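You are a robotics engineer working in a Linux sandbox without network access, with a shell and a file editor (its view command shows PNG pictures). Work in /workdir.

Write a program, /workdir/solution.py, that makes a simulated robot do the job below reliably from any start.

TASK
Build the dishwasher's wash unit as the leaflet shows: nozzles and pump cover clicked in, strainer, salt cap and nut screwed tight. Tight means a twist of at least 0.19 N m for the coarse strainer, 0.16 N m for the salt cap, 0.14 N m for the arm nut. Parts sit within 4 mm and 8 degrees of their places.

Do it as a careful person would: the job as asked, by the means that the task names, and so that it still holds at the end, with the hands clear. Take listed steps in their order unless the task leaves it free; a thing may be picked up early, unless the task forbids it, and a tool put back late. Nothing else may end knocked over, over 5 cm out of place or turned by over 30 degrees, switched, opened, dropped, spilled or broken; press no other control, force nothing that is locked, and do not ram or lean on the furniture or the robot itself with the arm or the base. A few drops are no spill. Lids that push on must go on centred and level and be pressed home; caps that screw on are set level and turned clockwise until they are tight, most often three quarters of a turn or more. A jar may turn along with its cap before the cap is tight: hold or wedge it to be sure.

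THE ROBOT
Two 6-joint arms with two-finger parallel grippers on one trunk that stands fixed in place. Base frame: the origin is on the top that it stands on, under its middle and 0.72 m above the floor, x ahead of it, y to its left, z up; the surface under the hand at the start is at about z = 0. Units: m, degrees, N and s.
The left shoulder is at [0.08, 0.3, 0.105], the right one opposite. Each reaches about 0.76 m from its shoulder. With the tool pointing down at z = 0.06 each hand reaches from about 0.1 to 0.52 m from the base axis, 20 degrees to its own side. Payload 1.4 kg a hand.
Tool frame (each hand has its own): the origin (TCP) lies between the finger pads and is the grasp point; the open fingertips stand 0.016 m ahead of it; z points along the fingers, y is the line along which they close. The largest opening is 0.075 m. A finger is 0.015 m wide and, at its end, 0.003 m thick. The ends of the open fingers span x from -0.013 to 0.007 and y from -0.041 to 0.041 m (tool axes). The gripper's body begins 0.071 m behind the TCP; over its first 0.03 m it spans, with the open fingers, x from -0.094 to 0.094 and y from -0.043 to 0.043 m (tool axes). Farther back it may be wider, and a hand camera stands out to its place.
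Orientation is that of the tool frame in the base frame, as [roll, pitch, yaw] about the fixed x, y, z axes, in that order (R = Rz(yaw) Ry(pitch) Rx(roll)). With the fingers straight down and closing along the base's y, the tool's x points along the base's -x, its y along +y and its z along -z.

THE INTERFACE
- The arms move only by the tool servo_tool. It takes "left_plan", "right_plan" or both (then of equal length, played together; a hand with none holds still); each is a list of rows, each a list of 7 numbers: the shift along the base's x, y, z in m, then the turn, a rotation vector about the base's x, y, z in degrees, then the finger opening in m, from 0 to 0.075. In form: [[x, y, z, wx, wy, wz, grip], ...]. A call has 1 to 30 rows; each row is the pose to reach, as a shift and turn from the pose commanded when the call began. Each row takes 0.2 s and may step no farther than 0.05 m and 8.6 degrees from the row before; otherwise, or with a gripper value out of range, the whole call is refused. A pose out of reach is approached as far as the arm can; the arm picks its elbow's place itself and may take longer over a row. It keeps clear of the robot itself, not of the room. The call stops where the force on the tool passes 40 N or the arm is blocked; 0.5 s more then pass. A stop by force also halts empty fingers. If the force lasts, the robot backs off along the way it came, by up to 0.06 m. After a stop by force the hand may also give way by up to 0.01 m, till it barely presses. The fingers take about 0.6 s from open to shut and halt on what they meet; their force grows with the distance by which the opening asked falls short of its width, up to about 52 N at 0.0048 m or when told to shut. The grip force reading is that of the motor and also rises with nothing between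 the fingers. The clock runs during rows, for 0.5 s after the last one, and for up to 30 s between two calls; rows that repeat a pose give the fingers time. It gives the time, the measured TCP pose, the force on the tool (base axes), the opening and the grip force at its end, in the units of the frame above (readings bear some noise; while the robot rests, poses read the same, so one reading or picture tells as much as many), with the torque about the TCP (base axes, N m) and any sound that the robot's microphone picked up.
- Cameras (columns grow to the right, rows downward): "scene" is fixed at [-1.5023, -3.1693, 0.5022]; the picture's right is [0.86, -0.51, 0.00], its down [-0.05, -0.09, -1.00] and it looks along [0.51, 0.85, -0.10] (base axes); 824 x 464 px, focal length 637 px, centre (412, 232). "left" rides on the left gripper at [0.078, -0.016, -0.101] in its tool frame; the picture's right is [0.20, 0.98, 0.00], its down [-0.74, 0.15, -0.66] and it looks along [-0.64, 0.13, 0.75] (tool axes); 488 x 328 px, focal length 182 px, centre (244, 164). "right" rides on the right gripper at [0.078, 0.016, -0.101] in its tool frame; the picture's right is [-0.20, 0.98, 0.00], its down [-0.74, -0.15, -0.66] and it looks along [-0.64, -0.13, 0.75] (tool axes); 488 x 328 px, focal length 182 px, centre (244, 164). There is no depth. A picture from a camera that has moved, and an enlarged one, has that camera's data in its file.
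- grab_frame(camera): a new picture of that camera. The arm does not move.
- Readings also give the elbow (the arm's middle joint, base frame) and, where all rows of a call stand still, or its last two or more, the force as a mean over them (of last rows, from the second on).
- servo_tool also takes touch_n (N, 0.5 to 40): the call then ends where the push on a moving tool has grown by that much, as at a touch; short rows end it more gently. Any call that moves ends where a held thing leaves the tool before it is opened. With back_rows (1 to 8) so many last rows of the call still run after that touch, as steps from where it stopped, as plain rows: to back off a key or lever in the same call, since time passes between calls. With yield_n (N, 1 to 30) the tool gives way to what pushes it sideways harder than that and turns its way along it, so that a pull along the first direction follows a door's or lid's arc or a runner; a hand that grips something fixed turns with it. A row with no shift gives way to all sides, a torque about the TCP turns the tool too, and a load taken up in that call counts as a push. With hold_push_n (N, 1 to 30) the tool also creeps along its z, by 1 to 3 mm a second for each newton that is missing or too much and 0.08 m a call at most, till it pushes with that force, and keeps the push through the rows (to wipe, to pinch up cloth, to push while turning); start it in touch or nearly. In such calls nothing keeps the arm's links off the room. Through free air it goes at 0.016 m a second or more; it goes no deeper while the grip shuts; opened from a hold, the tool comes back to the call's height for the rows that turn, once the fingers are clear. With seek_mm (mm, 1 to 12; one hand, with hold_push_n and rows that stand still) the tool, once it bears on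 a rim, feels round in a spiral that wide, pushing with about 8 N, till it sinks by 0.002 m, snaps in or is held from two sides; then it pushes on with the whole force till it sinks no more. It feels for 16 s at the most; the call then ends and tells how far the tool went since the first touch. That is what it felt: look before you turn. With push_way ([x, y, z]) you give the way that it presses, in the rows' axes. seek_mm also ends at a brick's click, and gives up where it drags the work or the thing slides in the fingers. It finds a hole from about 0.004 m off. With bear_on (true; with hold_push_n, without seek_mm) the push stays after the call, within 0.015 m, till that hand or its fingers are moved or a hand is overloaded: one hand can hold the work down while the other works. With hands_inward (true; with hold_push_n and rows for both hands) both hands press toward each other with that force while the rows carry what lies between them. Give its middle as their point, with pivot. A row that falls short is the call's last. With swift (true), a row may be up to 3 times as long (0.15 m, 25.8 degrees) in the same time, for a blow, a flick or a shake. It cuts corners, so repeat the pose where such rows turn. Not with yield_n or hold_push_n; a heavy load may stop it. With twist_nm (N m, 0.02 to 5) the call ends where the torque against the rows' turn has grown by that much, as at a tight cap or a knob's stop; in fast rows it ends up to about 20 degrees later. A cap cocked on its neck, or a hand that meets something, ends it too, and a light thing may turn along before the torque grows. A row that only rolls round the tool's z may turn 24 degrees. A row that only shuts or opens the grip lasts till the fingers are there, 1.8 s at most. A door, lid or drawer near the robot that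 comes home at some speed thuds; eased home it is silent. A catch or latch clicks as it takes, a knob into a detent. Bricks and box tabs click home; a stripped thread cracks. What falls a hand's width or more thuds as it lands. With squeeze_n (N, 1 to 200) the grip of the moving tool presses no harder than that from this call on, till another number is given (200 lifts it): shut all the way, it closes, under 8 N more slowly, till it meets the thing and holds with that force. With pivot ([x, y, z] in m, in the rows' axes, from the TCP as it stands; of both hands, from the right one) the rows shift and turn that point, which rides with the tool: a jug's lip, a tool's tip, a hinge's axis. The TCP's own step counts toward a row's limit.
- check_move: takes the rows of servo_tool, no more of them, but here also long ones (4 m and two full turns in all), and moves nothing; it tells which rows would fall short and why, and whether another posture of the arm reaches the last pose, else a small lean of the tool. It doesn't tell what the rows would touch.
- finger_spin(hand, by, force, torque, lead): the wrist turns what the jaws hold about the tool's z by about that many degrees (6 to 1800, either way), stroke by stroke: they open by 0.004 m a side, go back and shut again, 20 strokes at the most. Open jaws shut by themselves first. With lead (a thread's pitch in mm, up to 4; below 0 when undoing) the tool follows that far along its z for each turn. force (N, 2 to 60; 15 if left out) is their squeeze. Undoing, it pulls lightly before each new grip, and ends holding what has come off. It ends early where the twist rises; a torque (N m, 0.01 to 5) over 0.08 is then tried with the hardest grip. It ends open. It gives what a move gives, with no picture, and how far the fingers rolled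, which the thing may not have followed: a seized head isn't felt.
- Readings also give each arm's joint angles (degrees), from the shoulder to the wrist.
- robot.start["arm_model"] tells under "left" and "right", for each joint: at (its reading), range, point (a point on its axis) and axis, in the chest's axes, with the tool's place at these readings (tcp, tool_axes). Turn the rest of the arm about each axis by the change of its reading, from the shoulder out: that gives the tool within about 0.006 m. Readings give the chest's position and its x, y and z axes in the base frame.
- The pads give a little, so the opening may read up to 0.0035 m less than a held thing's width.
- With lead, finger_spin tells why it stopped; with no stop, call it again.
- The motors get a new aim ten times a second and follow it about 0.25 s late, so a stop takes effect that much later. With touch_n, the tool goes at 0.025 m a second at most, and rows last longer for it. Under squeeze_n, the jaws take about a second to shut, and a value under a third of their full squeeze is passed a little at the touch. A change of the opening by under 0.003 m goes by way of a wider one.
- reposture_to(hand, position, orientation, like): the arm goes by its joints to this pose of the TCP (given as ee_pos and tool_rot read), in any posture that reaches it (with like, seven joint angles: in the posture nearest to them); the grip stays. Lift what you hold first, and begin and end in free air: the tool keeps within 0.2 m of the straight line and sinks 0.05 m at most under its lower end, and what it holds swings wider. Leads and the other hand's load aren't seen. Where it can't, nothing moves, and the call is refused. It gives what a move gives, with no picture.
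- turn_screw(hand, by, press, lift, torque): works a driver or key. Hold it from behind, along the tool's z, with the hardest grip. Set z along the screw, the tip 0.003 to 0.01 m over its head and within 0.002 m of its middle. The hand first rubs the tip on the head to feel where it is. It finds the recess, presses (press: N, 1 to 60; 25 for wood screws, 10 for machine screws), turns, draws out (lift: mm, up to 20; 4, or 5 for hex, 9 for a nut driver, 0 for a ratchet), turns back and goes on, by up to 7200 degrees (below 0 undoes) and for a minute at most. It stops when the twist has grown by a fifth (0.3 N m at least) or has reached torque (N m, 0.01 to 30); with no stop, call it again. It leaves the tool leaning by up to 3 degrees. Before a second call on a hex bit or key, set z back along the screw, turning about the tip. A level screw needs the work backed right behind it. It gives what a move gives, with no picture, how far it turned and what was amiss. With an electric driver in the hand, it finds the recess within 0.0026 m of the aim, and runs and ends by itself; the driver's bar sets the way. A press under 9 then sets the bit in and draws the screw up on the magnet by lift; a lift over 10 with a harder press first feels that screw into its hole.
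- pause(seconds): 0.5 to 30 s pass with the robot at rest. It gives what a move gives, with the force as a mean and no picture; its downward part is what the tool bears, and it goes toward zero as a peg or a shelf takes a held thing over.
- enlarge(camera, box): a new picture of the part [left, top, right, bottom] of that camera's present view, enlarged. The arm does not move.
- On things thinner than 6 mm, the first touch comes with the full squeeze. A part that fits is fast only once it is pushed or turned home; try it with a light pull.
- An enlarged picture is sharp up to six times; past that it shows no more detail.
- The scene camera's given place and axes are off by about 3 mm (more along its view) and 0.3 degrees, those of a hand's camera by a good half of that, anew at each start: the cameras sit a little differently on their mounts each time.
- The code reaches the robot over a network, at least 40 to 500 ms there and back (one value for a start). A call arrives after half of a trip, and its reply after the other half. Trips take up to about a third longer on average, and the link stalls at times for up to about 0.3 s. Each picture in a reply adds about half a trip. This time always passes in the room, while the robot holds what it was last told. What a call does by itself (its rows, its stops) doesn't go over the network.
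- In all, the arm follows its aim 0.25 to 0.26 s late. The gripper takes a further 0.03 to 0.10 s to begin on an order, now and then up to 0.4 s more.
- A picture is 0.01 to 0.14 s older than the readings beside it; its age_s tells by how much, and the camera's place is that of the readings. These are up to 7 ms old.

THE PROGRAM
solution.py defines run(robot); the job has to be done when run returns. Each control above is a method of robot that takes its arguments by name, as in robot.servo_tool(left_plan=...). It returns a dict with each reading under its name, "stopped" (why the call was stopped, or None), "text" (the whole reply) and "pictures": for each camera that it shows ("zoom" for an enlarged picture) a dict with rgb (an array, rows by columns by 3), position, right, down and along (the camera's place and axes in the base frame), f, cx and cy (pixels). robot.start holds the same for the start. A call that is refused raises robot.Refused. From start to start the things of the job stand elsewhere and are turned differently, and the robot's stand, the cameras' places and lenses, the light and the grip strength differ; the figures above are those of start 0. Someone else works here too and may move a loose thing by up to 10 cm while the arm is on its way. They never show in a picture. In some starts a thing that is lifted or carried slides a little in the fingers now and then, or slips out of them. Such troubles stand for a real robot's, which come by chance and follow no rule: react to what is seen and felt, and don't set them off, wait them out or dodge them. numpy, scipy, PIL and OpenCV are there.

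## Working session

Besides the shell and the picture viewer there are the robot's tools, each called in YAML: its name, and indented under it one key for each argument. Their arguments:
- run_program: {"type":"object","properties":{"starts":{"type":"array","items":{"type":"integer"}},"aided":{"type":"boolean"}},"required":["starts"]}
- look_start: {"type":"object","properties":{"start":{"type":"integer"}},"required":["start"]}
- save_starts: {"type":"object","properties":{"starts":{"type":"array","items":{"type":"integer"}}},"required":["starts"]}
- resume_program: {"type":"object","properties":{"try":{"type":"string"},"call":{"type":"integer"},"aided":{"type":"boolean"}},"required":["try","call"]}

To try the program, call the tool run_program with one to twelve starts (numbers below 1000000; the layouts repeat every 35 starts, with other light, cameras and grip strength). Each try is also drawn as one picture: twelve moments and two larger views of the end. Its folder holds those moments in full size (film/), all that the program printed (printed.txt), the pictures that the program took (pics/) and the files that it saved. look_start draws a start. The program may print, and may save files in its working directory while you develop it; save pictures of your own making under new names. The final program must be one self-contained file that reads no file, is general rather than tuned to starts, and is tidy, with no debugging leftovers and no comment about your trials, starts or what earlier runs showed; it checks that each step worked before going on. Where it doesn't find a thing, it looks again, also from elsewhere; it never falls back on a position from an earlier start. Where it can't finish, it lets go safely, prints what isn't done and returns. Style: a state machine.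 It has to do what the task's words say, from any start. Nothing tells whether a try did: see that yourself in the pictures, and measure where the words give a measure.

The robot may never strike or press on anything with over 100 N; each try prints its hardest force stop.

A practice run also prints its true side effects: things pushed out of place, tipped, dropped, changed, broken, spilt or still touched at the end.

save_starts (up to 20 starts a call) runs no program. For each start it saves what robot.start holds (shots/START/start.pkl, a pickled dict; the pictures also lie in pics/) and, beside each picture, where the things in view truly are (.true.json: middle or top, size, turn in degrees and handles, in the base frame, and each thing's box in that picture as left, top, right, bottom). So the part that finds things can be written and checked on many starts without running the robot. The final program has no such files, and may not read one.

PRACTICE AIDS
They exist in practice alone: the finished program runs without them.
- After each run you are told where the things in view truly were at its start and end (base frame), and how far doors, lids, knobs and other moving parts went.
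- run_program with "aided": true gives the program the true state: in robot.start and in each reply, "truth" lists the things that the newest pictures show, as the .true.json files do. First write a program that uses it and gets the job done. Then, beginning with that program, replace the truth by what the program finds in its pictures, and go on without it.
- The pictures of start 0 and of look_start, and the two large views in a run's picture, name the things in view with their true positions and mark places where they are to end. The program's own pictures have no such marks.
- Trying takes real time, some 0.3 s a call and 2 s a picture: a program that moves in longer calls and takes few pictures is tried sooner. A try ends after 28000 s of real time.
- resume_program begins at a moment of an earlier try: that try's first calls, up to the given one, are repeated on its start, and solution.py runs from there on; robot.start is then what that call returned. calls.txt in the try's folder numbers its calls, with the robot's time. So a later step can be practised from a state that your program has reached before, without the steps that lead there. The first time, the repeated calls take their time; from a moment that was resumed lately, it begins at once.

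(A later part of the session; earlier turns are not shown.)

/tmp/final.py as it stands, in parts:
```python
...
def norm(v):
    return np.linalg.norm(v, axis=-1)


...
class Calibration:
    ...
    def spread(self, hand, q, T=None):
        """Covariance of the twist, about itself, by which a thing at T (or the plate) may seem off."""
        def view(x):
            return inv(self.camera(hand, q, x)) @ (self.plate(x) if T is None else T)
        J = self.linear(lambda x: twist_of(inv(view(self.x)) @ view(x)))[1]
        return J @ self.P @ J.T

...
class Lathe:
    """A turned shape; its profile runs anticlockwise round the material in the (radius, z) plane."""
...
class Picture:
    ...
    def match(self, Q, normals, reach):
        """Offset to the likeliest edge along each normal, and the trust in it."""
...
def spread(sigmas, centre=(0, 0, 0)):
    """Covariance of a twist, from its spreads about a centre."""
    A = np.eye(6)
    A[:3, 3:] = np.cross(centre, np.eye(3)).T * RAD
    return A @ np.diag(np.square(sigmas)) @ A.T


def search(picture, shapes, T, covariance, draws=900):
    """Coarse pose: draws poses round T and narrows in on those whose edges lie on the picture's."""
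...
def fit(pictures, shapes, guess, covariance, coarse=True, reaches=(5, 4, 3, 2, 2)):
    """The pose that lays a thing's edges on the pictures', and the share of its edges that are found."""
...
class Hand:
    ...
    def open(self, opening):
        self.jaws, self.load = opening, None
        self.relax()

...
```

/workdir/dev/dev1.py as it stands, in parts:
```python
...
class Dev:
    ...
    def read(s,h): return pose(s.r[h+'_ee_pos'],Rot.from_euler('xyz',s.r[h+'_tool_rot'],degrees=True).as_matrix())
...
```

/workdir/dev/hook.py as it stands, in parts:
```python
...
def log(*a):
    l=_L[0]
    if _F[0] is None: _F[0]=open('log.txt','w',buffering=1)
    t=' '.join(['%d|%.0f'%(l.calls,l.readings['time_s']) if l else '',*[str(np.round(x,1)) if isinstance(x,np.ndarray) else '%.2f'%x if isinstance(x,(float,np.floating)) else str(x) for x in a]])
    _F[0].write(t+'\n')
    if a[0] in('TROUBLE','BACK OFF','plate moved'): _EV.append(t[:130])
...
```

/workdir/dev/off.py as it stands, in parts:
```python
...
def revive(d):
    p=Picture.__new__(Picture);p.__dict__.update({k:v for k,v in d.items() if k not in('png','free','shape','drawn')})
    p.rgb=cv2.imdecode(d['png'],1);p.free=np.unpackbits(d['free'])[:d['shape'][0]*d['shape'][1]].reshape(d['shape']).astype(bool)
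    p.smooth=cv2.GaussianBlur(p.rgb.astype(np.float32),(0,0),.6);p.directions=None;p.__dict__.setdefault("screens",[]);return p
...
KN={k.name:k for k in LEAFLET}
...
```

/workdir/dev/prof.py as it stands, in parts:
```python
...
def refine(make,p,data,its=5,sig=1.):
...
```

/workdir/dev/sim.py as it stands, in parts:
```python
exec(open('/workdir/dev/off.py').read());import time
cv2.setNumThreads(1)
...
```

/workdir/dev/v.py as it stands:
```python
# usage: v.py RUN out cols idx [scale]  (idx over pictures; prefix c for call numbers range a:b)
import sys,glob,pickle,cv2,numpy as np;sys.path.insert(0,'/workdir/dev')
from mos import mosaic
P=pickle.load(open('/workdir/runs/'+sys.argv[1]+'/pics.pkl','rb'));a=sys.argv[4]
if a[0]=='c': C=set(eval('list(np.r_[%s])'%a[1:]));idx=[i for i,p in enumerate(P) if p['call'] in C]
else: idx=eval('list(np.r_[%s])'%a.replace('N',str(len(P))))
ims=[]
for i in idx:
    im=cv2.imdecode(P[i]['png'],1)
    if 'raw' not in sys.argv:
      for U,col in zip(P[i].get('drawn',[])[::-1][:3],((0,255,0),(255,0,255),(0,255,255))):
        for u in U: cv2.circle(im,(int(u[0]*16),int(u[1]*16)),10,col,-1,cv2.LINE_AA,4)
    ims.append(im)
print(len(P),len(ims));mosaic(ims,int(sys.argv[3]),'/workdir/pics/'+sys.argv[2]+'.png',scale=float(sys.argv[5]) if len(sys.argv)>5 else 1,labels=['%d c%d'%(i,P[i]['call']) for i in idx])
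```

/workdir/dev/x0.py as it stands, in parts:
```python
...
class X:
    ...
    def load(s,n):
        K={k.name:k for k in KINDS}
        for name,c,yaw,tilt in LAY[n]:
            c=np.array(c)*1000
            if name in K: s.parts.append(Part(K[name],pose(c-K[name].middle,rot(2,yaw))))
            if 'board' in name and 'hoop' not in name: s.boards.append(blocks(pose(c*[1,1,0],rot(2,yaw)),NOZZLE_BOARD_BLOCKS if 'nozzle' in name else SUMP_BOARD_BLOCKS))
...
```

View /workdir/pics/a.png

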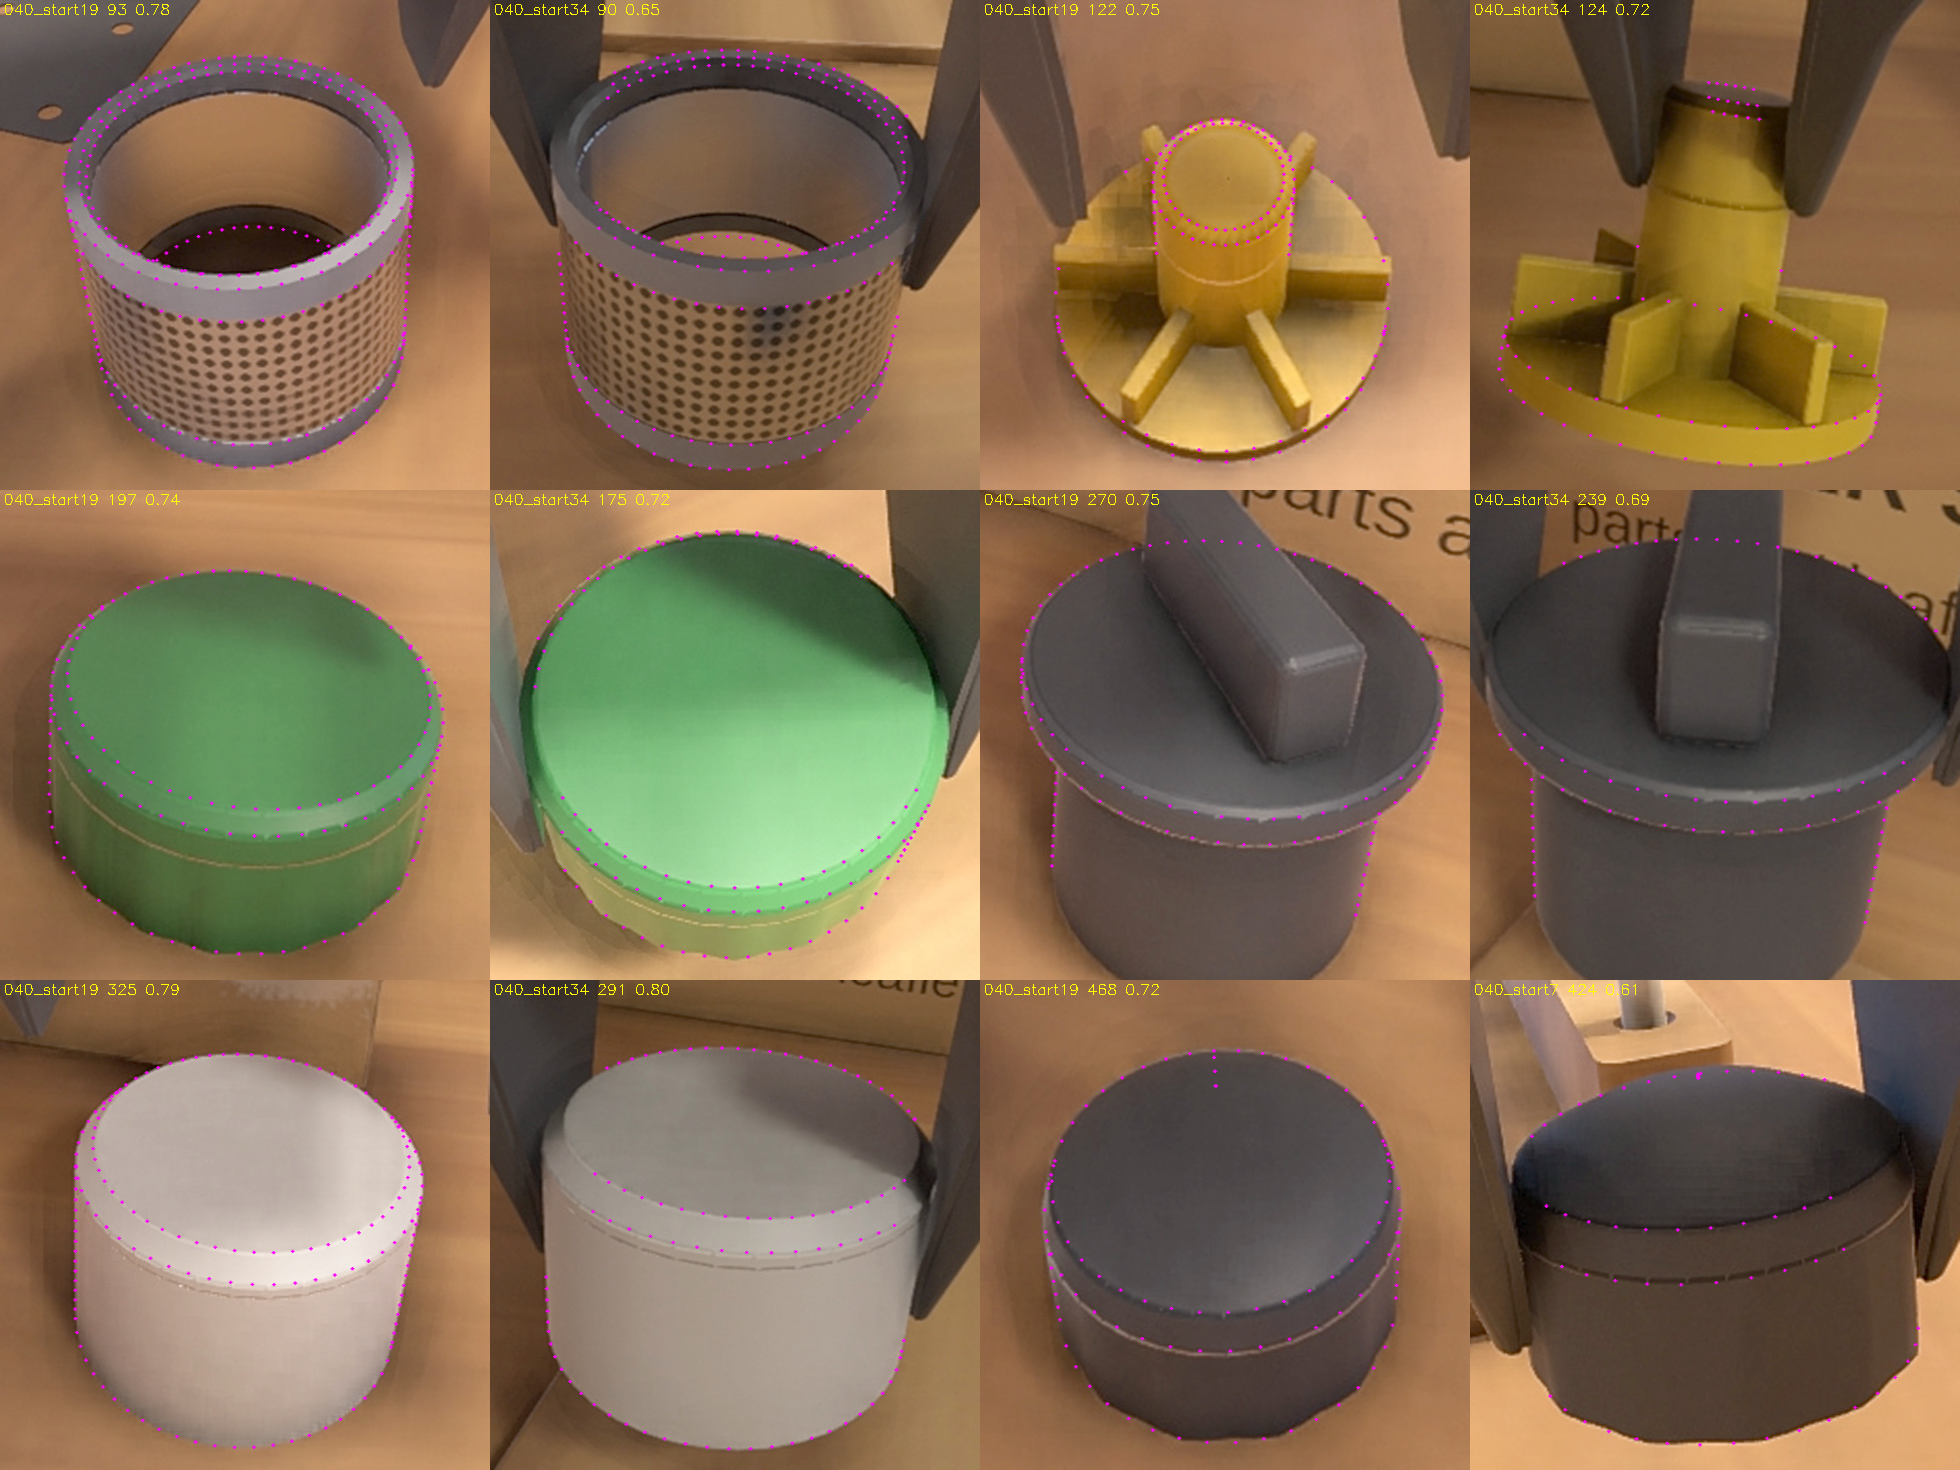

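```bash
cd /workdir; export OMP_NUM_THREADS=1; cat > /tmp/t6.py <<'E'
exec(open('/workdir/dev/off.py').read());exec(open('/workdir/dev/prof.py').read())
M={
'mesh_sleeve':(lambda p:[Lathe([(p[0],0),(p[1],0),(27.5,p[2]),(27.5,p[3]),(27.5,p[4]),(27.5,p[5]),(p[6],p[7]),(p[0],p[7]),(p[0],p[8]),(p[0],p[9]),(p[0],0)],count=60,smooth=(10,))],[24.2,26.5,1,6,33.7,38.5,26,40,34,6]),
'pump_impeller':(lambda p:[Lathe([(0,0),(17,0),(17,p[0]),(0,p[0])]),Lathe([(p[1],11),(p[1],p[2]),(p[1],p[3]),(p[4],p[5]),(0,p[5])],smooth=(0,))],[3,6.5,19,26,5.5,27]),
'salt_cap':(lambda p:[Lathe([(0,17),(22.5,17),(22.5,0),(p[0],0),(26,p[1]),(26,p[2]),(p[3],p[4]),(0,p[4])],count=60,smooth=(1,))],[25.85,15,19,24,21]),
'coarse_strainer':(lambda p:[Lathe([(0,0),(p[0],0),(p[1],p[2]),(p[1],39),(29,39),(29,p[3]),(p[4],p[5]),(0,p[5])],count=60,smooth=(2,))],[22.3,23.6,1.5,42,28,43]),
'pump_cover':(lambda p:[Lathe([(0,30),(24.2,30),(24.2,0),(p[0],0),(27,p[1]),(p[2],p[3]),(0,p[3])],count=60,smooth=(1,))],[27,31,24.5,34]),
'arm_pillar':(lambda p:[Lathe([(p[0],0),(13.75,0),(13.75,p[1]),(p[2],p[1]),(p[0],p[3]),(p[0],0)],smooth=(5,))],[8.4,62,9.4,61]),
'bearing_ring':(lambda p:[Lathe([(p[0],0),(16.7,0),(16.7,p[1]),(p[2],p[1]),(p[0],p[3]),(p[0],0)],smooth=(5,))],[8.5,8,9.5,7]),
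'thrust_washer':(lambda p:[Lathe([(p[0],0),(15.7,0),(15.7,p[1]),(p[2],p[1]),(p[0],p[3]),(p[0],0)],smooth=(5,))],[8.5,3.6,9.3,2.6]),
'arm_nut':(lambda p:[Lathe([(0,14),(8.3,14),(8.3,0),(p[0],0),(17,p[1]),(p[2],p[3]),(p[4],p[5]),(0,p[5]+.1)],smooth=(1,6))],[17,14.5,16,18.6,7.3,21.3]),
'spray_nozzle':(lambda p:[Lathe([(0,0),(p[0],0),(p[1],p[2]),(p[1],p[3]),(7.5,p[3]),(7.5,p[4]),(p[5],p[6]),(p[7],p[6]+.05),(0,p[6]+.05)],count=30,smooth=(2,))],[3.4,3.9,.8,7.4,18.55,5.05,21.8,1.6]),
}
for name in sys.argv[1:]:
    k=KN[name.replace('_',' ')];make,p=M[name];data=[];F=[]
    for run,c,w,T,d,f in pickle.load(open('/tmp/k_%s.pkl'%name,'rb'))[:70]:
        pc=revive(d);cov=spread((2,2,2,3,3,.1),k.middle);T,f=fit([pc],k.shapes,T,cov,False);F.append(f);data.append((pc,T,cov))
    print(name,'old %.3f'%np.mean(F),p)
    import io,contextlib;o=io.StringIO()
    with contextlib.redirect_stdout(o): p,Ts=refine(make,p,data,5)
    print('   ',o.getvalue().split('\n')[-2],flush=True)
E
(python /tmp/t6.py mesh_sleeve pump_impeller salt_cap coarse_strainer pump_cover > /tmp/o1 2>&1 &  python /tmp/t6.py arm_pillar bearing_ring thrust_washer arm_nut spray_nozzle > /tmp/o2 2>&1; wait); cat /tmp/o1 /tmp/o2;  X="settle|== |plate 0"; W=200 dev/lg 042_start6 388 490 "$X" | cut -c1-150 | head -70
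```

```text
mesh_sleeve old 0.709 [24.2, 26.5, 1, 6, 33.7, 38.5, 26, 40, 34, 6]
    4 found 0.617 [24.78 27.73 -0.18  5.94 33.41 39.57 25.58 40.11 33.22  5.08]
pump_impeller old 0.749 [3, 6.5, 19, 26, 5.5, 27]
    4 found 0.751 [ 2.96  6.5  18.61 25.86  5.54 27.12]
salt_cap old 0.720 [25.85, 15, 19, 24, 21]
    4 found 0.705 [25.76 14.96 19.08 24.17 21.22]
coarse_strainer old 0.658 [22.3, 23.6, 1.5, 42, 28, 43]
    4 found 0.655 [20.6  23.73  1.5  43.17 28.45 44.15]
pump_cover old 0.796 [27, 31, 24.5, 34]
    4 found 0.852 [26.95 31.   23.94 34.11]
arm_pillar old 0.805 [8.4, 62, 9.4, 61]
    4 found 0.805 [ 8.35 61.91  9.26 60.88]
bearing_ring old 0.749 [8.5, 8, 9.5, 7]
    4 found 0.743 [8.31 7.72 9.24 6.7 ]
thrust_washer old 0.795 [8.5, 3.6, 9.3, 2.6]
    4 found 0.804 [8.38 3.44 9.09 2.5 ]
arm_nut old 0.676 [17, 14.5, 16, 18.6, 7.3, 21.3]
    4 found 0.711 [16.85 14.29 15.89 18.31  7.64 22.11]
spray_nozzle old 0.798 [3.4, 3.9, 0.8, 7.4, 18.55, 5.05, 21.8, 1.6]
    4 found 0.809 [ 3.74  3.96  0.8   7.19 18.33  5.08 21.55  1.6 ]
388|588 held 0.89 0.89 [-0.2  0.1  0.3 -0.1  0.  -0. ]
389|588 carry cost 2.9 heading 165.00 7.50
393|595 seat 0.76 [-0.3 -0.2 -0.8] yaw -0.5
394|595 held 0.90 0.90 [-0.4  0.1  0.  -0.1 -0.3 -0. ]
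394|595 sight [-24.    9.2 -96.6]
398|600 near [-0.1 -0.5] 125.27 F 0.10
399|602 lower 117 [0.2 0.7] 122.49 F 0.50 
400|606 lower 117 [ 0.1 -0.1] 115.38 F 0.60 wiggled
401|608 lower 109.30 [-0.4  0.3] 114.97 F 0.40 
402|613   strain right [ -2.2   1.9 -12.4] 1.55 F [-1.9 -1.5  1.5]
402|613 lower 109.30 [ 1.4 -0.2] 115.14 F 1.50 wiggled
403|614 BACK OFF thrust washer 1 137.25 -0.60
405|614 seat 0.76 [-0.4 -0.8 -0.9] yaw -0.5
406|614 held 0.90 0.90 [-0.1 -0.  -0.  -0.1 -0.1  0. ]
406|614 sight [-20.9  10.1 -97.3]
410|620 near [-0.3 -0.2] 124.50 F -0.20
411|622 lower 117 [-0.6  0.4] 118.60 F -0.10 
412|623 lower 109.30 [0.4 0. ] 115.52 F 3.80 
413|628   strain right [ -0.2  -0.  -11.7] 1.58 F [-1.1 -2.3  2.9]
413|628 lower 109.30 [0.4 0.1] 115.14 F 2.90 wiggled
414|630 BACK OFF thrust washer 2 136.37 -1.10
416|630 seat 0.76 [-0.1 -0.9 -0.7] yaw -0.5
417|630 held 0.89 0.89 [-0.1 -0.   0.  -0.   0.   0. ]
417|630 sight [-23.1   9.9 -96.8]
420|634 near [-0.1 -0.2] 125.35 F -0.80
421|636 lower 117 [0.3 1.2] 115.67 F 1.40 
422|637 lower 109.30 [0.6 0.6] 115.26 F 0.50 
423|642   strain right [ -3.7  -0.2 -11.1] 1.89 F [-0.7 -1.   1.4]
423|642 lower 109.30 [1.3 0.5] 115.31 F 1.40 wiggled
424|644 BACK OFF thrust washer 3 136.20 -0.60
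426|644 seat 0.76 [-0.6 -0.6 -0.6] yaw -0.5
427|644 held 0.88 0.88 [-0.1  0.   0.   0.   0.  -0. ]
427|644 sight [-21.    9.2 -97.3]
430|649 near [-0.6  0.1] 124.28 F -1.80
431|650 lower 117 [0.3 1.4] 120.16 F 0.50 
432|652   strain right [-1.5 -1.1 -8.8] 1.06 F [-0.5  1.8  2.5]
432|652 lower 109.30 [1.  1.2] 115.37 F 2.50 
433|657   strain right [ -2.8  -1.9 -14.5] 2.38 F [-0.1 -1.2  1.5]
433|657 lower 109.30 [1.4 1. ] 115.09 F 1.50 wiggled
434|659 BACK OFF thrust washer 4 137.84 -0.30
436|659 seat 0.76 [-0.2 -0.9 -0.5] yaw -0.5
437|659 held 0.88 0.88 [-0.  -0.   0.1 -0.   0.   0. ]
437|659 sight [-21.3  10.9 -97.1]
438|661 near [ 0.1 -0.6] 126.07 F -0.80
439|663 lower 117 [ 0.9 -0.1] 117.79 F -0.50 
440|664   strain right [-1.7  1.9 -8. ] 0.80 F [-0.4  0.9  3.4]
440|664 lower 109.30 [0.2 0.1] 115.21 F 3.40 
441|669   strain right [ -2.9   2.3 -13.6] 1.79 F [-1.7 -0.9  2.7]
441|669 lower 109.30 [ 1.3 -0.2] 114.95 F 2.70 wiggled
442|671 BACK OFF thrust washer 5 138.17 -0.90
444|671 seat 0.75 [-0.4 -0.4 -0.5] yaw -0.5
445|671 held 0.89 0.89 [ 0.  -0.  -0.1  0.  -0.1 -0. ]
445|671 sight [-23.1   9.4 -96.8]
447|675 near [-0.6  0. ] 124.79 F -0.30
448|676 lower 117 [2.1 0.3] 117.26 F -1.20 
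449|678   strain right [-4.7  0.4 -8.3] 1.33 F [0.4 0.7 3.3]
449|678 lower 109.30 [1.4 1. ] 115.25 F 3.30 
450|682   strain right [ -6.   -0.1 -13.7] 2.70 F [ 0.1 -1.7  3.4]
450|682 lower 109.30 [1.5 0.7] 114.83 F 3.40 wiggled
451|685 BACK OFF thrust washer 6 137.47 0.20
453|685 seat 0.75 [-0.5 -0.7 -0.6] yaw -0.5
454|685 held 0.89 0.89 [-0.1  0.   0.1  0.   0.1 -0. ]
454|685 sight [-18.9   9.7 -97.7]
456|688 near [-0.1  0.3] 126.66 F -0.30
457|690   strain right [-0.1  0.6 -8.1] 0.88 F [-1.7 -2.4  1.4]
457|690 lower 117 [-0.1  0.5] 122.49 F 1.40 
458|694 lower 117 [-0.1  0.4] 115.09 F 1.40 wiggled
459|696   strain right [  0.1  -0.1 -11.8] 1.26 F [-1.6  0.6  6.1]
459|696 lower 109.30 [0.  0.5] 114.92 F 6.10 
460|700   strain right [  0.2  -0.2 -17.1] 2.35 F [-1.5 -1.3  4. ]
```

```bash
cd /workdir; X="settle|== |plate 0|seat 0|sight |press |strain|near"; grep -n "TROUBLE\|BACK OFF\|plan \(spray\|drive\)" runs/042_start6/log.txt | cut -d: -f2- | awk -F'|' '$1>560' | cut -c1-150; echo;  grep -n "TROUBLE\|BACK OFF\|plan \(spray\|drive\)" runs/042_start23/log.txt | cut -d: -f2- | awk -F'|' '$1>500' | cut -c1-150
```

```text
684|1073 plan spray nozzle right cost 0.6 lean 15 hole -124 rest None at [ 390.5 -133.4   19.2]
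714|1116 plan spray nozzle right cost 0.7 lean 20 hole -86 rest None at [ 495.1 -168.1   19.1]
740|1157 BACK OFF spray nozzle 1 119.39 0.30
760|1177 plan spray nozzle right cost 0.7 lean 15 hole -48 rest None at [ 415.5 -310.1   19.2]
773|1199 TROUBLE CARRY the spray nozzle slipped out
783|1212 plan spray nozzle right cost 0.7 lean 15 hole -48 rest None at [ 268.  -372.    11.2]
811|1252 plan spray nozzle right cost 2.2 lean 30 hole 86 rest None at [ 458.5 -355.5   11.2]
841|1303 BACK OFF spray nozzle 1 119.26 -1.00
867|1329 plan spray nozzle right cost 20.5 lean 105 hole 48 rest [186.9 -93.8   8.1] at [ 439.7 -307.7   16.1]
885|1376 plan spray nozzle right cost 15.7 lean -98 hole 48 rest [271.  -67.2   8.1] at [ 196.4 -100.7    6.9]
904|1426 plan spray nozzle left cost 10.5 lean -45 hole 48 rest None at [260.3 -67.3   5.4]
933|1472 plan spray nozzle right cost 21.3 lean 68 hole 124 rest [206.8 -97.9   8.1] at [ 167.3 -271.6    7.7]
954|1529 plan spray nozzle left cost 12.0 lean -45 hole 124 rest None at [201.3 -96.9  12.4]
958|1559 plan spray nozzle left cost 10.0 lean -45 hole 124 rest None at [ 205.8 -105.9    7.1]
969|1582 TROUBLE CARRY the spray nozzle slipped out

508|847 plan spray nozzle left cost 0.5 lean 10 hole -48 rest None at [176.4 148.9  11. ]
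528|892 BACK OFF spray nozzle 1 118.46 -1.20
543|906 plan spray nozzle left cost 0.5 lean 10 hole -86 rest None at [170.3  93.   11.1]
567|944 plan spray nozzle left cost 0.4 lean 10 hole -124 rest None at [146.3   4.5  11.3]
593|982 plan spray nozzle right cost 0.8 lean 20 hole 124 rest None at [ 289.2 -235.4   11.1]
619|1025 BACK OFF spray nozzle 1 120.65 0.10
639|1046 plan spray nozzle left cost 0.5 lean 15 hole 86 rest None at [153.8 -98.8  11.2]
667|1087 plan spray nozzle left cost 58.6 lean 142 hole 48 rest [169.8 583.8   8.1] at [288.5  24.8  11. ]
675|1109 plan spray nozzle left cost 58.5 lean 142 hole 48 rest [169.8 583.8   8.1] at [288.5  24.8  11. ]
683|1127 TROUBLE GRIP the fingers met something on their way down
684|1129 plan spray nozzle left cost 47.7 lean 142 hole 48 rest [169.8 583.8   8.1] at [286.4  25.2  10.6]
692|1147 TROUBLE GRIP the fingers met something on their way down
693|1150 plan spray nozzle right cost 20.2 lean -128 hole 48 rest [152.5 -78.    8.1] at [286.5  26.2  12.9]
697|1180 TROUBLE the spray nozzle is not where it was 0.27
703|1191 plan spray nozzle left cost 65.1 lean 142 hole 48 rest [169.8 583.8   8.1] at [284.2  26.2  11.1]
712|1218 TROUBLE GRIP the left hand was stopped in row 1 (left hand): the force on the tool passed its limit at 44 N (the readings are from after the 
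713|1220 plan spray nozzle left cost 53.3 lean 142 hole 48 rest [169.8 583.8   8.1] at [286.8  23.9   9.9]
722|1238 TROUBLE GRIP the fingers met something on their way down
723|1240 plan spray nozzle left cost 55.4 lean 142 hole 48 rest [169.8 583.8   8.1] at [286.4  26.3  12.2]
745|1283 plan spray nozzle left cost 20.6 lean 98 hole 48 rest [190.1 583.8   8.1] at [181.  588.8   9.4]
```

```bash
cd /workdir; X="settle|plate 0|seat 0|sight |press |near"; W=200 dev/lg 042_start6 760 783 "$X" | cut -c1-190; echo ...;  W=200 dev/lg 042_start6 954 990 "$X" | cut -c1-190; echo; W=200 dev/lg 042_start1 786 812 "$X" | cut -c1-190
```

```text
760|1177 check spray nozzle 0.80 [ 0.7  1.3 -1.3] tilt 1.5 TRUE [164.  80. 109.] y-149 t1
760|1177 == NEXT
760|1177 == PLAN
760|1177 plan spray nozzle right cost 0.7 lean 15 hole -48 rest None at [ 415.5 -310.1   19.2]
760|1177 == APPROACH
763|1186 recheck 0.69 [ 3.3  4.  -4.2] tilt 0 TRUE [ 421. -308.   19.] y124 t0
763|1186 == GRIP
767|1191 close [ 0.6  0.1 -0.7] F 0.90
768|1192 shut 13.50 41.40
770|1194 held 0.84 0.84 [ 0.7  0.   0.1  0.6  1.1 -0. ]
770|1194 == CARRY
771|1194 carry cost 0.7 heading 67.50 75.00
772|1197  # servo_tool stopped in row 8 (right hand): the held thing left the tool; the commanded pose is now the measured one 
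773|1199 TROUBLE CARRY the spray nozzle slipped out
773|1199 == RECOVER
775|1202  # servo_tool  right hand out of reach, approached as far as the arm can: row 3 (row 3: joint 4 at its end (1 is at the shoulder); short by 0.009 m and 0.0 degrees)
775|1202   strain right [ 2.8 -0.2  8. ] 0.31 F [-1.1 -0.9 -1.1]
775|1202 == NEXT
775|1202 == LOCATE
776|1204 arrived off [-2.4  0.9 -7.3] [0.6, -1.0, -0.2]
781|1208 inspect spray nozzle [ 441.9 -309.8   15. ] spray nozzle 0.55 [ 443.1 -308.4   10. ] 90.37
783|1212 inspect spray nozzle [ 441.9 -309.8   15. ] spray nozzle 0.59 [ 443.9 -309.3    8.4] 87.06
783|1212 == NEXT
783|1212 == PLAN
783|1212 plan spray nozzle right cost 0.7 lean 15 hole -48 rest None at [ 268.  -372.    11.2]
783|1212 == APPROACH
...
954|1529 == NEXT
954|1529 == PLAN
954|1529 plan spray nozzle left cost 12.0 lean -45 hole 124 rest None at [201.3 -96.9  12.4]
954|1529 == APPROACH
954|1529 travel right cost 12.3 top 245
958|1559 recheck 0.56 [ 4.4 -9.  -5.4] tilt 89 TRUE [ 207. -107.    8.] y-80 t90
958|1559 == NEXT
958|1559 == PLAN
958|1559 plan spray nozzle left cost 10.0 lean -45 hole 124 rest None at [ 205.8 -105.9    7.1]
958|1559 == APPROACH
961|1571 recheck 0.55 [ 0.3  1.2 -0.7] tilt 89 TRUE [ 207. -107.    8.] y-80 t90
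961|1571 == GRIP
963|1574 close [0.3 0.5 0.9] F 0.70
964|1576 shut 13.40 42.30
966|1577 held 0.64 0.64 [ 2.6  0.4 -1.1  0.1 -0.8  0.1]
966|1577 == CARRY
967|1577 carry cost 8.2 heading 75.00 15.00
968|1581  # servo_tool stopped in row 9 (left hand): the held thing left the tool; the commanded pose is now the measured one heard: thud, thud
969|1582 TROUBLE CARRY the spray nozzle slipped out
969|1582 == RECOVER
971|1585 == NEXT
971|1585 == LOCATE
979|1599 == NEXT
979|1599 == SURVEY
988|1616 travel right cost 7.9 top 250
990|1620 travel right cost 8.0 top 254

786|1319 == CHECK
789|1319 check drive nozzle 0.74 [ 0.7  0.2 -0.4] tilt 1.4 TRUE [211. -18. 108.] y-77 t1
789|1319 == NEXT
789|1319 == PLAN
789|1319 plan drive nozzle right cost 0.7 lean 10 hole -162 rest None at [ 237.9 -551.    11.3]
789|1319 == APPROACH
792|1327 recheck 0.70 [ 2.7 -0.9 -3.3] tilt 0 TRUE [ 241. -551.   11.] y-102 t0 old
792|1327 == GRIP
794|1331 close [ 0.1 -0.7  0.6] F 0.70
795|1332 shut 13.30 35.10
797|1334 held 0.89 0.88 [0.  0.2 1.3 0.1 0.8 0. ]
797|1334 == CARRY
798|1334 carry cost 0.5 heading 247.50 90.00
799|1337  # servo_tool stopped in row 9 (right hand): the held thing left the tool; the commanded pose is now the measured one heard: thud
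800|1339 TROUBLE CARRY the drive nozzle slipped out
800|1339 == RECOVER
802|1342 == NEXT
802|1342 == LOCATE
808|1349 inspect drive nozzle [ 158.5 -507.8   15. ] drive nozzle 0.48 [ 158.2 -515.5    4. ] 92.33
810|1352 inspect drive nozzle [ 158.5 -507.8   15. ] drive nozzle 0.00 [ 158.5 -507.8   26. ] 0.00
810|1352 == NEXT
810|1352 == PLAN
810|1352 plan drive nozzle right cost 16.6 lean -98 hole -162 rest [134.3  54.8   8.1] at [ 159.  -513.     7.9]
810|1352 == APPROACH
```

View /workdir/runs/042_start23/film.png

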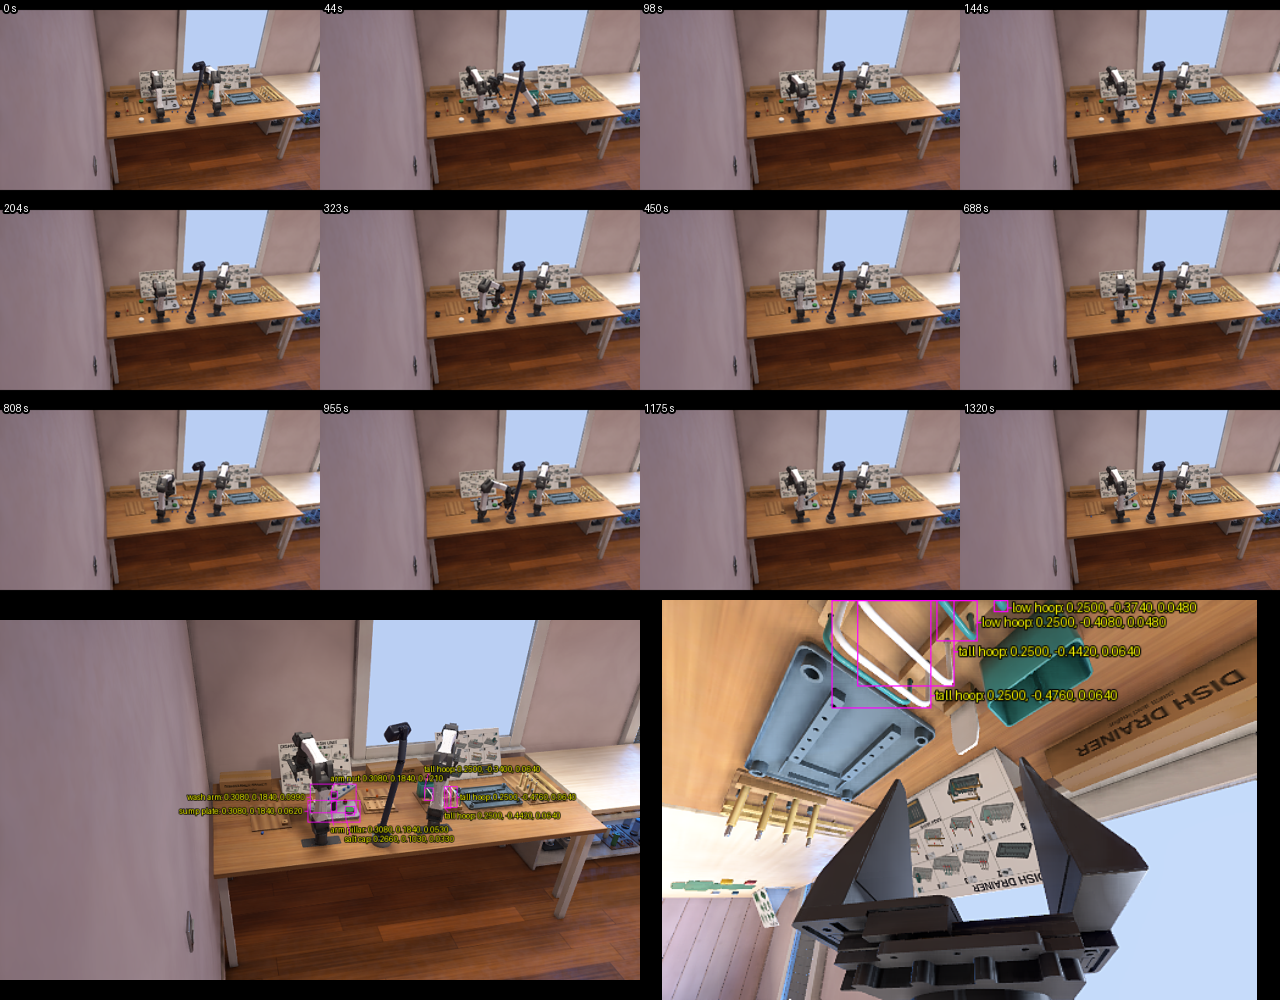

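```bash
cd /workdir; cat > /tmp/t7.py <<'E'
import re,glob,numpy as np,os
for d in sorted(glob.glob('runs/04[02]_start*')):
    st='';part='';n=0;out=[];first=False
    for l in open(d+'/log.txt'):
        if '== ' in l:
            new=l.split()[-1];first=new in('LINE_UP','SET_DOWN') and st in('CARRY','GRIP');st=new
        m=re.search(r' plan (\w+ \w+) \w+ cost \S+ lean (\S+)',l)
        if m: part=m[1].split()[1 if 'nozzle' not in m[1] else 0]+m[2]
        m=re.match(r'(\d+)\|(\d+) held (\S+) (\S+) \[(.*)\]',l)
        if m and first:
            first=False;n+=1;v=np.array(m[5].split(),float)
            if np.linalg.norm(v[:3])>1.5 or abs(v[3:]).max()>3: out.append('%s %s %s'%(m[1],part,v.round(1).tolist()))
        if 'left the tool' in l: out.append(l.split('|')[0]+' OUT '+part)
    print(os.path.basename(d),n,' | '.join(out))
E
python /tmp/t7.py
```

```text
040_start0 19 
040_start1 20 303 cover35 [-2.1, 0.1, 1.4, -0.2, -0.4, 0.0] | 655 OUT spray105 | 678 spray105 [-1.1, -0.2, -2.6, 2.0, 4.8, 0.0]
040_start16 23 683 spray112 [-2.5, 0.2, -4.5, 2.1, 5.0, 0.0] | 825 drive-135 [2.2, 0.3, -0.8, 0.5, 1.8, 0.0]
040_start19 30 780 spray120 [-0.8, 0.2, -2.0, 1.1, 3.1, 0.0]
040_start2 9 343 ring20 [-0.6, 0.1, -2.2, 0.2, -0.6, 0.0] | 383 arm40 [1.8, -0.8, 2.7, 0.3, 11.2, 0.3] | 544 OUT arm40
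040_start24 19 
040_start34 19 
040_start7 20 
042_start1 22 799 OUT drive10
042_start12 20 
042_start15 21 
042_start18 20 232 strainer25 [-1.8, 0.0, 1.7, 0.2, -0.7, -0.0]
042_start19 24 397 arm20 [0.4, -0.1, -4.6, 0.2, -0.1, -0.2] | 849 OUT spray10 | 874 spray98 [-1.7, 0.7, -1.4, -1.1, 2.3, 0.0]
042_start2 14 396 arm-30 [-0.7, 0.2, -0.9, -0.5, -4.8, -1.2] | 660 arm-35 [0.2, 1.1, -2.5, -0.6, -0.5, 1.0] | 736 OUT arm-35
042_start22 21 
042_start23 18 351 arm15 [-1.5, -0.1, -0.1, -0.4, -0.3, -0.0] | 426 nut40 [1.3, 0.4, -0.8, 0.0, 0.8, -0.0]
042_start29 20 
042_start3 22 
042_start32 5 
042_start6 21 220 strainer30 [-1.6, -0.2, 0.6, -0.2, 0.2, 0.0] | 581 washer-20 [-0.4, 0.0, -3.0, -0.1, 0.0, 0.0] | 772 OUT spray15 | 948 spray68 [-3.4, 0.3, -0.9, -0.5, -7.7, 0.0] | 968 OUT spray-45
```

```bash
cd /workdir; cat > /tmp/t8.py <<'E'
import re,glob,numpy as np,os
R=[]
for d in sorted(glob.glob('runs/042_start*')):
    for l in open(d+'/log.txt'):
        m=re.search(r' plan (\w+ \w+) \w+ cost \S+ lean (\S+)',l)
        if m: part,lean=m[1],int(m[2])
        m=re.search(r'(\d+)\|\d+ (eased|unclicked) \[(.*)\] (\S+) F (\S+) tips (\S+) probe (\d)',l)
        if m and 'nozzle' in part: R.append((float(m[6]),lean,m[2][0],int(m[7]),float(m[4]),d[9:],m[1]))
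for r in sorted(R):
    if r[2]=='u' or r[0]<14 or abs(r[1])>30: print(r)
print(len(R),np.percentile([r[0] for r in R],[5,25,50,75,95]))
E
python /tmp/t8.py;  W=200 dev/lg 042_start19 575 650 "settle|plate 0|== |strain" | cut -c1-120
```

```text
(10.3, -15, 'u', 1, 99.92, 'start19', '620')
(10.5, -15, 'u', 2, 100.06, 'start19', '642')
(10.5, -15, 'u', 5, 99.39, 'start19', '706')
(10.5, -15, 'u', 6, 102.29, 'start19', '731')
(10.7, -15, 'u', 3, 101.97, 'start19', '664')
(10.8, -15, 'u', 0, 99.21, 'start19', '600')
(10.8, -15, 'u', 4, 99.57, 'start19', '685')
(10.9, 10, 'e', 1, 98.39, 'start12', '635')
(11.1, 10, 'e', 1, 98.22, 'start23', '538')
(11.1, 10, 'u', 0, 102.08, 'start12', '622')
(11.2, 10, 'u', 0, 103.48, 'start23', '527')
(11.2, 30, 'e', 0, 99.04, 'start1', '647')
(11.3, 15, 'e', 0, 97.84, 'start1', '549')
(11.3, 15, 'e', 0, 99.29, 'start18', '697')
(11.9, 15, 'e', 0, 97.55, 'start3', '560')
(12.3, 10, 'e', 0, 98.83, 'start15', '527')
(12.4, 20, 'e', 1, 97.35, 'start18', '790')
(12.5, 15, 'e', 0, 98.54, 'start29', '771')
(12.5, 20, 'u', 0, 95.74, 'start18', '772')
(12.7, 10, 'e', 0, 97.31, 'start23', '588')
(12.7, 10, 'e', 0, 98.62, 'start15', '580')
(12.8, 10, 'e', 0, 97.36, 'start1', '674')
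(13.0, 15, 'e', 0, 99.21, 'start23', '662')
(13.2, 5, 'e', 0, 98.15, 'start15', '631')
(13.3, 10, 'e', 0, 97.69, 'start19', '565')
(13.3, 10, 'e', 0, 98.41, 'start23', '562')
(13.4, 10, 'e', 0, 97.81, 'start12', '593')
(13.5, 10, 'e', 0, 97.54, 'start1', '620')
(13.5, 20, 'e', 1, 100.87, 'start23', '634')
(13.5, 20, 'u', 0, 102.84, 'start23', '618')
(13.5, 30, 'e', 1, 98.91, 'start6', '862')
(13.5, 30, 'u', 0, 102.36, 'start6', '840')
(13.6, 5, 'e', 0, 98.37, 'start15', '690')
(13.7, 20, 'e', 1, 98.09, 'start1', '591')
(13.7, 20, 'u', 0, 101.7, 'start1', '580')
(14.0, 20, 'u', 0, 95.81, 'start1', '767')
(14.5, -15, 'u', 0, 102.19, 'start18', '544')
(14.5, 35, 'e', 1, 96.85, 'start3', '834')
(14.5, 35, 'u', 0, 100.17, 'start3', '816')
(14.6, 15, 'u', 0, 99.63, 'start12', '786')
(14.6, 15, 'u', 0, 100.82, 'start22', '814')
(14.6, 20, 'u', 0, 101.23, 'start29', '729')
(14.8, 10, 'u', 0, 97.18, 'start15', '797')
(15.0, 10, 'u', 0, 100.56, 'start12', '827')
(15.1, 10, 'u', 0, 100.19, 'start19', '1013')
(15.1, 10, 'u', 0, 100.87, 'start18', '584')
(15.1, 35, 'e', 0, 98.12, 'start3', '865')
(15.3, -15, 'u', 0, 98.48, 'start22', '617')
(16.0, 10, 'u', 0, 103.23, 'start18', '630')
(16.0, 20, 'u', 0, 102.27, 'start6', '739')
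(17.6, -45, 'e', 0, 98.69, 'start3', '699')
(17.6, -45, 'e', 0, 102.69, 'start19', '927')
(17.9, -50, 'e', 0, 101.13, 'start3', '645')
(18.0, -45, 'e', 0, 99.02, 'start1', '854')
(18.1, -50, 'u', 0, 101.62, 'start22', '893')
(18.1, -45, 'e', 0, 97.43, 'start19', '985')
(18.3, -45, 'e', 0, 97.99, 'start22', '784')
(18.4, 35, 'e', 0, 98.72, 'start15', '662')
(18.5, -50, 'e', 1, 95.87, 'start22', '917')
(18.6, -45, 'e', 0, 94.97, 'start19', '1125')
(18.7, -45, 'e', 0, 100.07, 'start1', '738')
(19.2, -45, 'e', 0, 99.51, 'start29', '663')
(20.0, -50, 'e', 0, 98.49, 'start18', '843')
(20.0, -50, 'u', 0, 101.43, 'start12', '745')
(20.3, -50, 'e', 0, 99.73, 'start18', '743')
(20.4, -50, 'e', 1, 101.8, 'start12', '758')
(20.5, -45, 'e', 0, 99.62, 'start6', '928')
(20.8, -45, 'e', 0, 97.39, 'start3', '778')
102 [10.8   13.325 14.6   15.375 19.96 ]
578|950 close [ 0.2  1.2 -3.3] F -0.10
579|951 shut 13.50 34.20
581|953 held 0.82 0.83 [-1.6 -0.3  1.9 -0.   0.7 -0. ]
582|953 carry cost 0.8 heading 285.00 7.50
586|962 seat 0.93 [ 0.4  0.1 -0.4] yaw -165.9
587|962 held 0.77 0.58 [-0.2  0.2  0.7  0.8 -0.4 -0.1]
587|962 sight [  2.7 -29.2 -95.6]
591|968 near [-0.5 -0.7] 107.94 F -1.30
592|969 lower 100.30 [0.1 0.5] 103.05 F 1.50 
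593|971 press [0.1 1. ] 100.61 F 1.00
594|972 press [-1.4  2.9] 99.00 F 2.90
595|974 press [-1.3  2.8] 97.48 F 6.80
596|976 press [-0.7  2.7] 96.05 F 7.90
597|977 press [-1.5  3.6] 95.01 F 10.40
598|979 press [-0.9  3.1] 94.38 F 12.50
599|981 press [-0.8  3. ] 93.35 F 16.80
600|982 unclicked [-2.1  5.4] 99.21 F -0.40 tips 10.8 probe 0
601|984 BACK OFF spray nozzle 1 115.30 -1.00
604|985 seat 0.88 [ 0.3  0.2 -0.3] yaw -161.6
605|985 held 0.76 0.76 [ 0.  -0.   0.  -0.6 -0.3  0.1]
608|988 seat 0.86 [-0.8  1.1 -0.4] yaw -161.4
609|988 held 0.72 0.74 [-0.3  0.1  0.4  0.7  0.7 -0.1]
609|988 sight [ -0.4 -26.4 -96.5]
611|992 near [0.5 0.2] 107.61 F -0.30
612|993 lower 100.30 [0.3 1.5] 102.28 F 1.50 
613|995 press [0.1 2.7] 100.04 F 4.40
614|996 press [0.1 2.7] 98.96 F 6.10
615|998 press [-0.5  3.3] 96.96 F 7.50
616|1000 press [-0.5  3.6] 96.07 F 9.60
617|1001 press [-0.9  3.7] 95.20 F 11.60
618|1003 press [-0.5  3.5] 94.61 F 14.00
619|1005 press [-0.8  3.7] 94.00 F 15.40
620|1006 unclicked [-1.2  5.8] 99.92 F -0.10 tips 10.3 probe 1
621|1008 BACK OFF spray nozzle 2 116.32 0.30
624|1009 seat 0.89 [ 0.1  0.4 -0.4] yaw -155.2
625|1009 held 0.74 0.74 [ 0.2 -0.1 -0.2 -0.7 -0.8 -0.1]
628|1012 seat 0.90 [-0.7  1.4 -0.5] yaw -155.0
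629|1012 held 0.77 0.76 [-0.1  0.1  0.1  0.7  0.9 -0.1]
629|1012 sight [  0.3 -27.6 -96.1]
633|1018 near [ 0.6 -0.3] 108.01 F 1.40
634|1020 lower 100.30 [-0.2  0.9] 102.45 F 1.50 
635|1021 press [-0.2  1.4] 100.36 F 2.30
636|1023 press [-0.7  2.2] 98.54 F 4.70
637|1024 press [-0.9  2.6] 96.88 F 6.60
638|1026 press [-1.4  3.3] 96.16 F 8.90
639|1028 press [-0.7  2.7] 95.37 F 10.90
640|1029 press [-1.7  3.5] 94.30 F 13.30
641|1031 press [-1.5  3.7] 93.74 F 16.40
642|1032 unclicked [-2.2  5.8] 100.06 F 0.50 tips 10.5 probe 2
643|1034 BACK OFF spray nozzle 3 115.71 0.40
646|1035 seat 0.88 [ 0.4  0.2 -0.4] yaw -150.8
647|1035 held 0.75 0.76 [ 0.2 -0.1 -0.1 -0.8 -0.8 -0. ]
650|1038 seat 0.88 [-0.6  0.9 -0.1] yaw -150.6
```

```bash
cd /workdir; export OMP_NUM_THREADS=1; W=200 dev/lg 042_start23 667 765 "settle|plate 0|== (NEXT|PLAN|RECOVER|APPROACH|GRIP)|strain" | cut -c1-170; python dev/v.py 042_start23 a 4 c671,672,679,680,688,696,697,706,707,727,728,748,749,750 0.8
```

```text
667|1087 check spray nozzle 0.76 [ 0.8 -0.4 -1.3] tilt 1.2 TRUE [308.  98. 109.] y-65 t1
667|1087 plan spray nozzle left cost 58.6 lean 142 hole 48 rest [169.8 583.8   8.1] at [288.5  24.8  11. ]
667|1087 == TURN_ARM
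667|1087 turning left 0.38 1.62 39.12 7
669|1098 arm 0.94 1.81
671|1101 close [ 0.2 -0.9  0.3] F -0.20
675|1109 plan spray nozzle left cost 58.5 lean 142 hole 48 rest [169.8 583.8   8.1] at [288.5  24.8  11. ]
678|1120 recheck 0.69 [-2.1  0.5 -0.5] tilt 172 TRUE [285.  26.  11.] y-65 t180
683|1127 close [ 2.   0.3 10.5] F 15.20
683|1127 TROUBLE GRIP the fingers met something on their way down
684|1129 plan spray nozzle left cost 47.7 lean 142 hole 48 rest [169.8 583.8   8.1] at [286.4  25.2  10.6]
687|1140 recheck 0.59 [0.1 0.9 2.3] tilt 176 TRUE [285.  26.  11.] y-65 t180
692|1147 close [-0.2 -1.   9.7] F 15.40
692|1147 TROUBLE GRIP the fingers met something on their way down
693|1150 plan spray nozzle right cost 20.2 lean -128 hole 48 rest [152.5 -78.    8.1] at [286.5  26.2  12.9]
695|1175 travel right cost 8.6 top 233
697|1180 recheck 0.27 [-2.9 -2.6 -3.1] tilt 176 TRUE [285.  26.  11.] y-65 t180
697|1180 TROUBLE the spray nozzle is not where it was 0.27
697|1180 == LOCATE
703|1191 inspect spray nozzle [282.9  23.9  15. ] spray nozzle 0.57 [284.3  26.4  10.6] 179.56
703|1191 plan spray nozzle left cost 65.1 lean 142 hole 48 rest [169.8 583.8   8.1] at [284.2  26.2  11.1]
703|1191 travel right cost 12.1 top 245
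707|1211 recheck 0.60 [ 2.7 -2.3 -1.1] tilt 171 TRUE [285.  26.  11.] y-65 t180
712|1218  # servo_tool stopped in row 1 (left hand): the force on the tool passed its limit at 44 N (the readings are from after the stop); the commanded pose is now the 
712|1218 TROUBLE GRIP the left hand was stopped in row 1 (left hand): the force on the tool passed its limit at 44 N (the readings are from after the stop); the commanded
713|1220 plan spray nozzle left cost 53.3 lean 142 hole 48 rest [169.8 583.8   8.1] at [286.8  23.9   9.9]
714|1220 travel left cost 6.6 top 70
716|1230 recheck 0.57 [-0.5  2.4  2.3] tilt 176 TRUE [285.  26.  11.] y-65 t180
722|1238 close [ 0.4 -1.5 10.3] F 18.60
722|1238 TROUBLE GRIP the fingers met something on their way down
723|1240 plan spray nozzle left cost 55.4 lean 142 hole 48 rest [169.8 583.8   8.1] at [286.4  26.3  12.2]
724|1240 travel left cost 8.7 top 193
726|1253 recheck 0.63 [-0.2 -2.4 -2.3] tilt 171 TRUE [285.  26.  11.] y-65 t180
732|1260 close [ 1.3 -0.1  3.8] F 6.10
733|1262 shut 13.70 43.20
735|1264 held 0.58 0.75 [ 2.9  0.5 -0.5  1.1  2.7 -0. ]
735|1264 == SET_DOWN
738|1274 arrived off [-1.2 -0.1 -6.4] [-0.1, -0.6, 0.3]
739|1274 held 0.67 0.66 [-0.  -0.2  0.4  0.2 -0.5 -0. ]
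742|1279 set down [0.6 0.7 1.4] F 2.60
745|1283 plan spray nozzle left cost 20.6 lean 98 hole 48 rest [190.1 583.8   8.1] at [181.  588.8   9.4]
748|1291 recheck 0.53 [-1.1 -1.6 -1. ] tilt 89 TRUE [180. 588.   8.] y109 t90
752|1297 close [-0.2 -0.3  0.2] F 0.30
753|1298 shut 13.80 33.20
755|1300 held 0.52 0.58 [-1.8 -0.3 -1.3 -0.5  2.7  0. ]
755|1300 == SET_DOWN
758|1306 held 0.62 0.60 [-0.   0.1 -0.1 -0.3  0.2 -0. ]
761|1310 set down [-0.6  0.3  2.7] F 3.90
764|1314 == GIVE_UP
764|1314 == PARK
210 3
```

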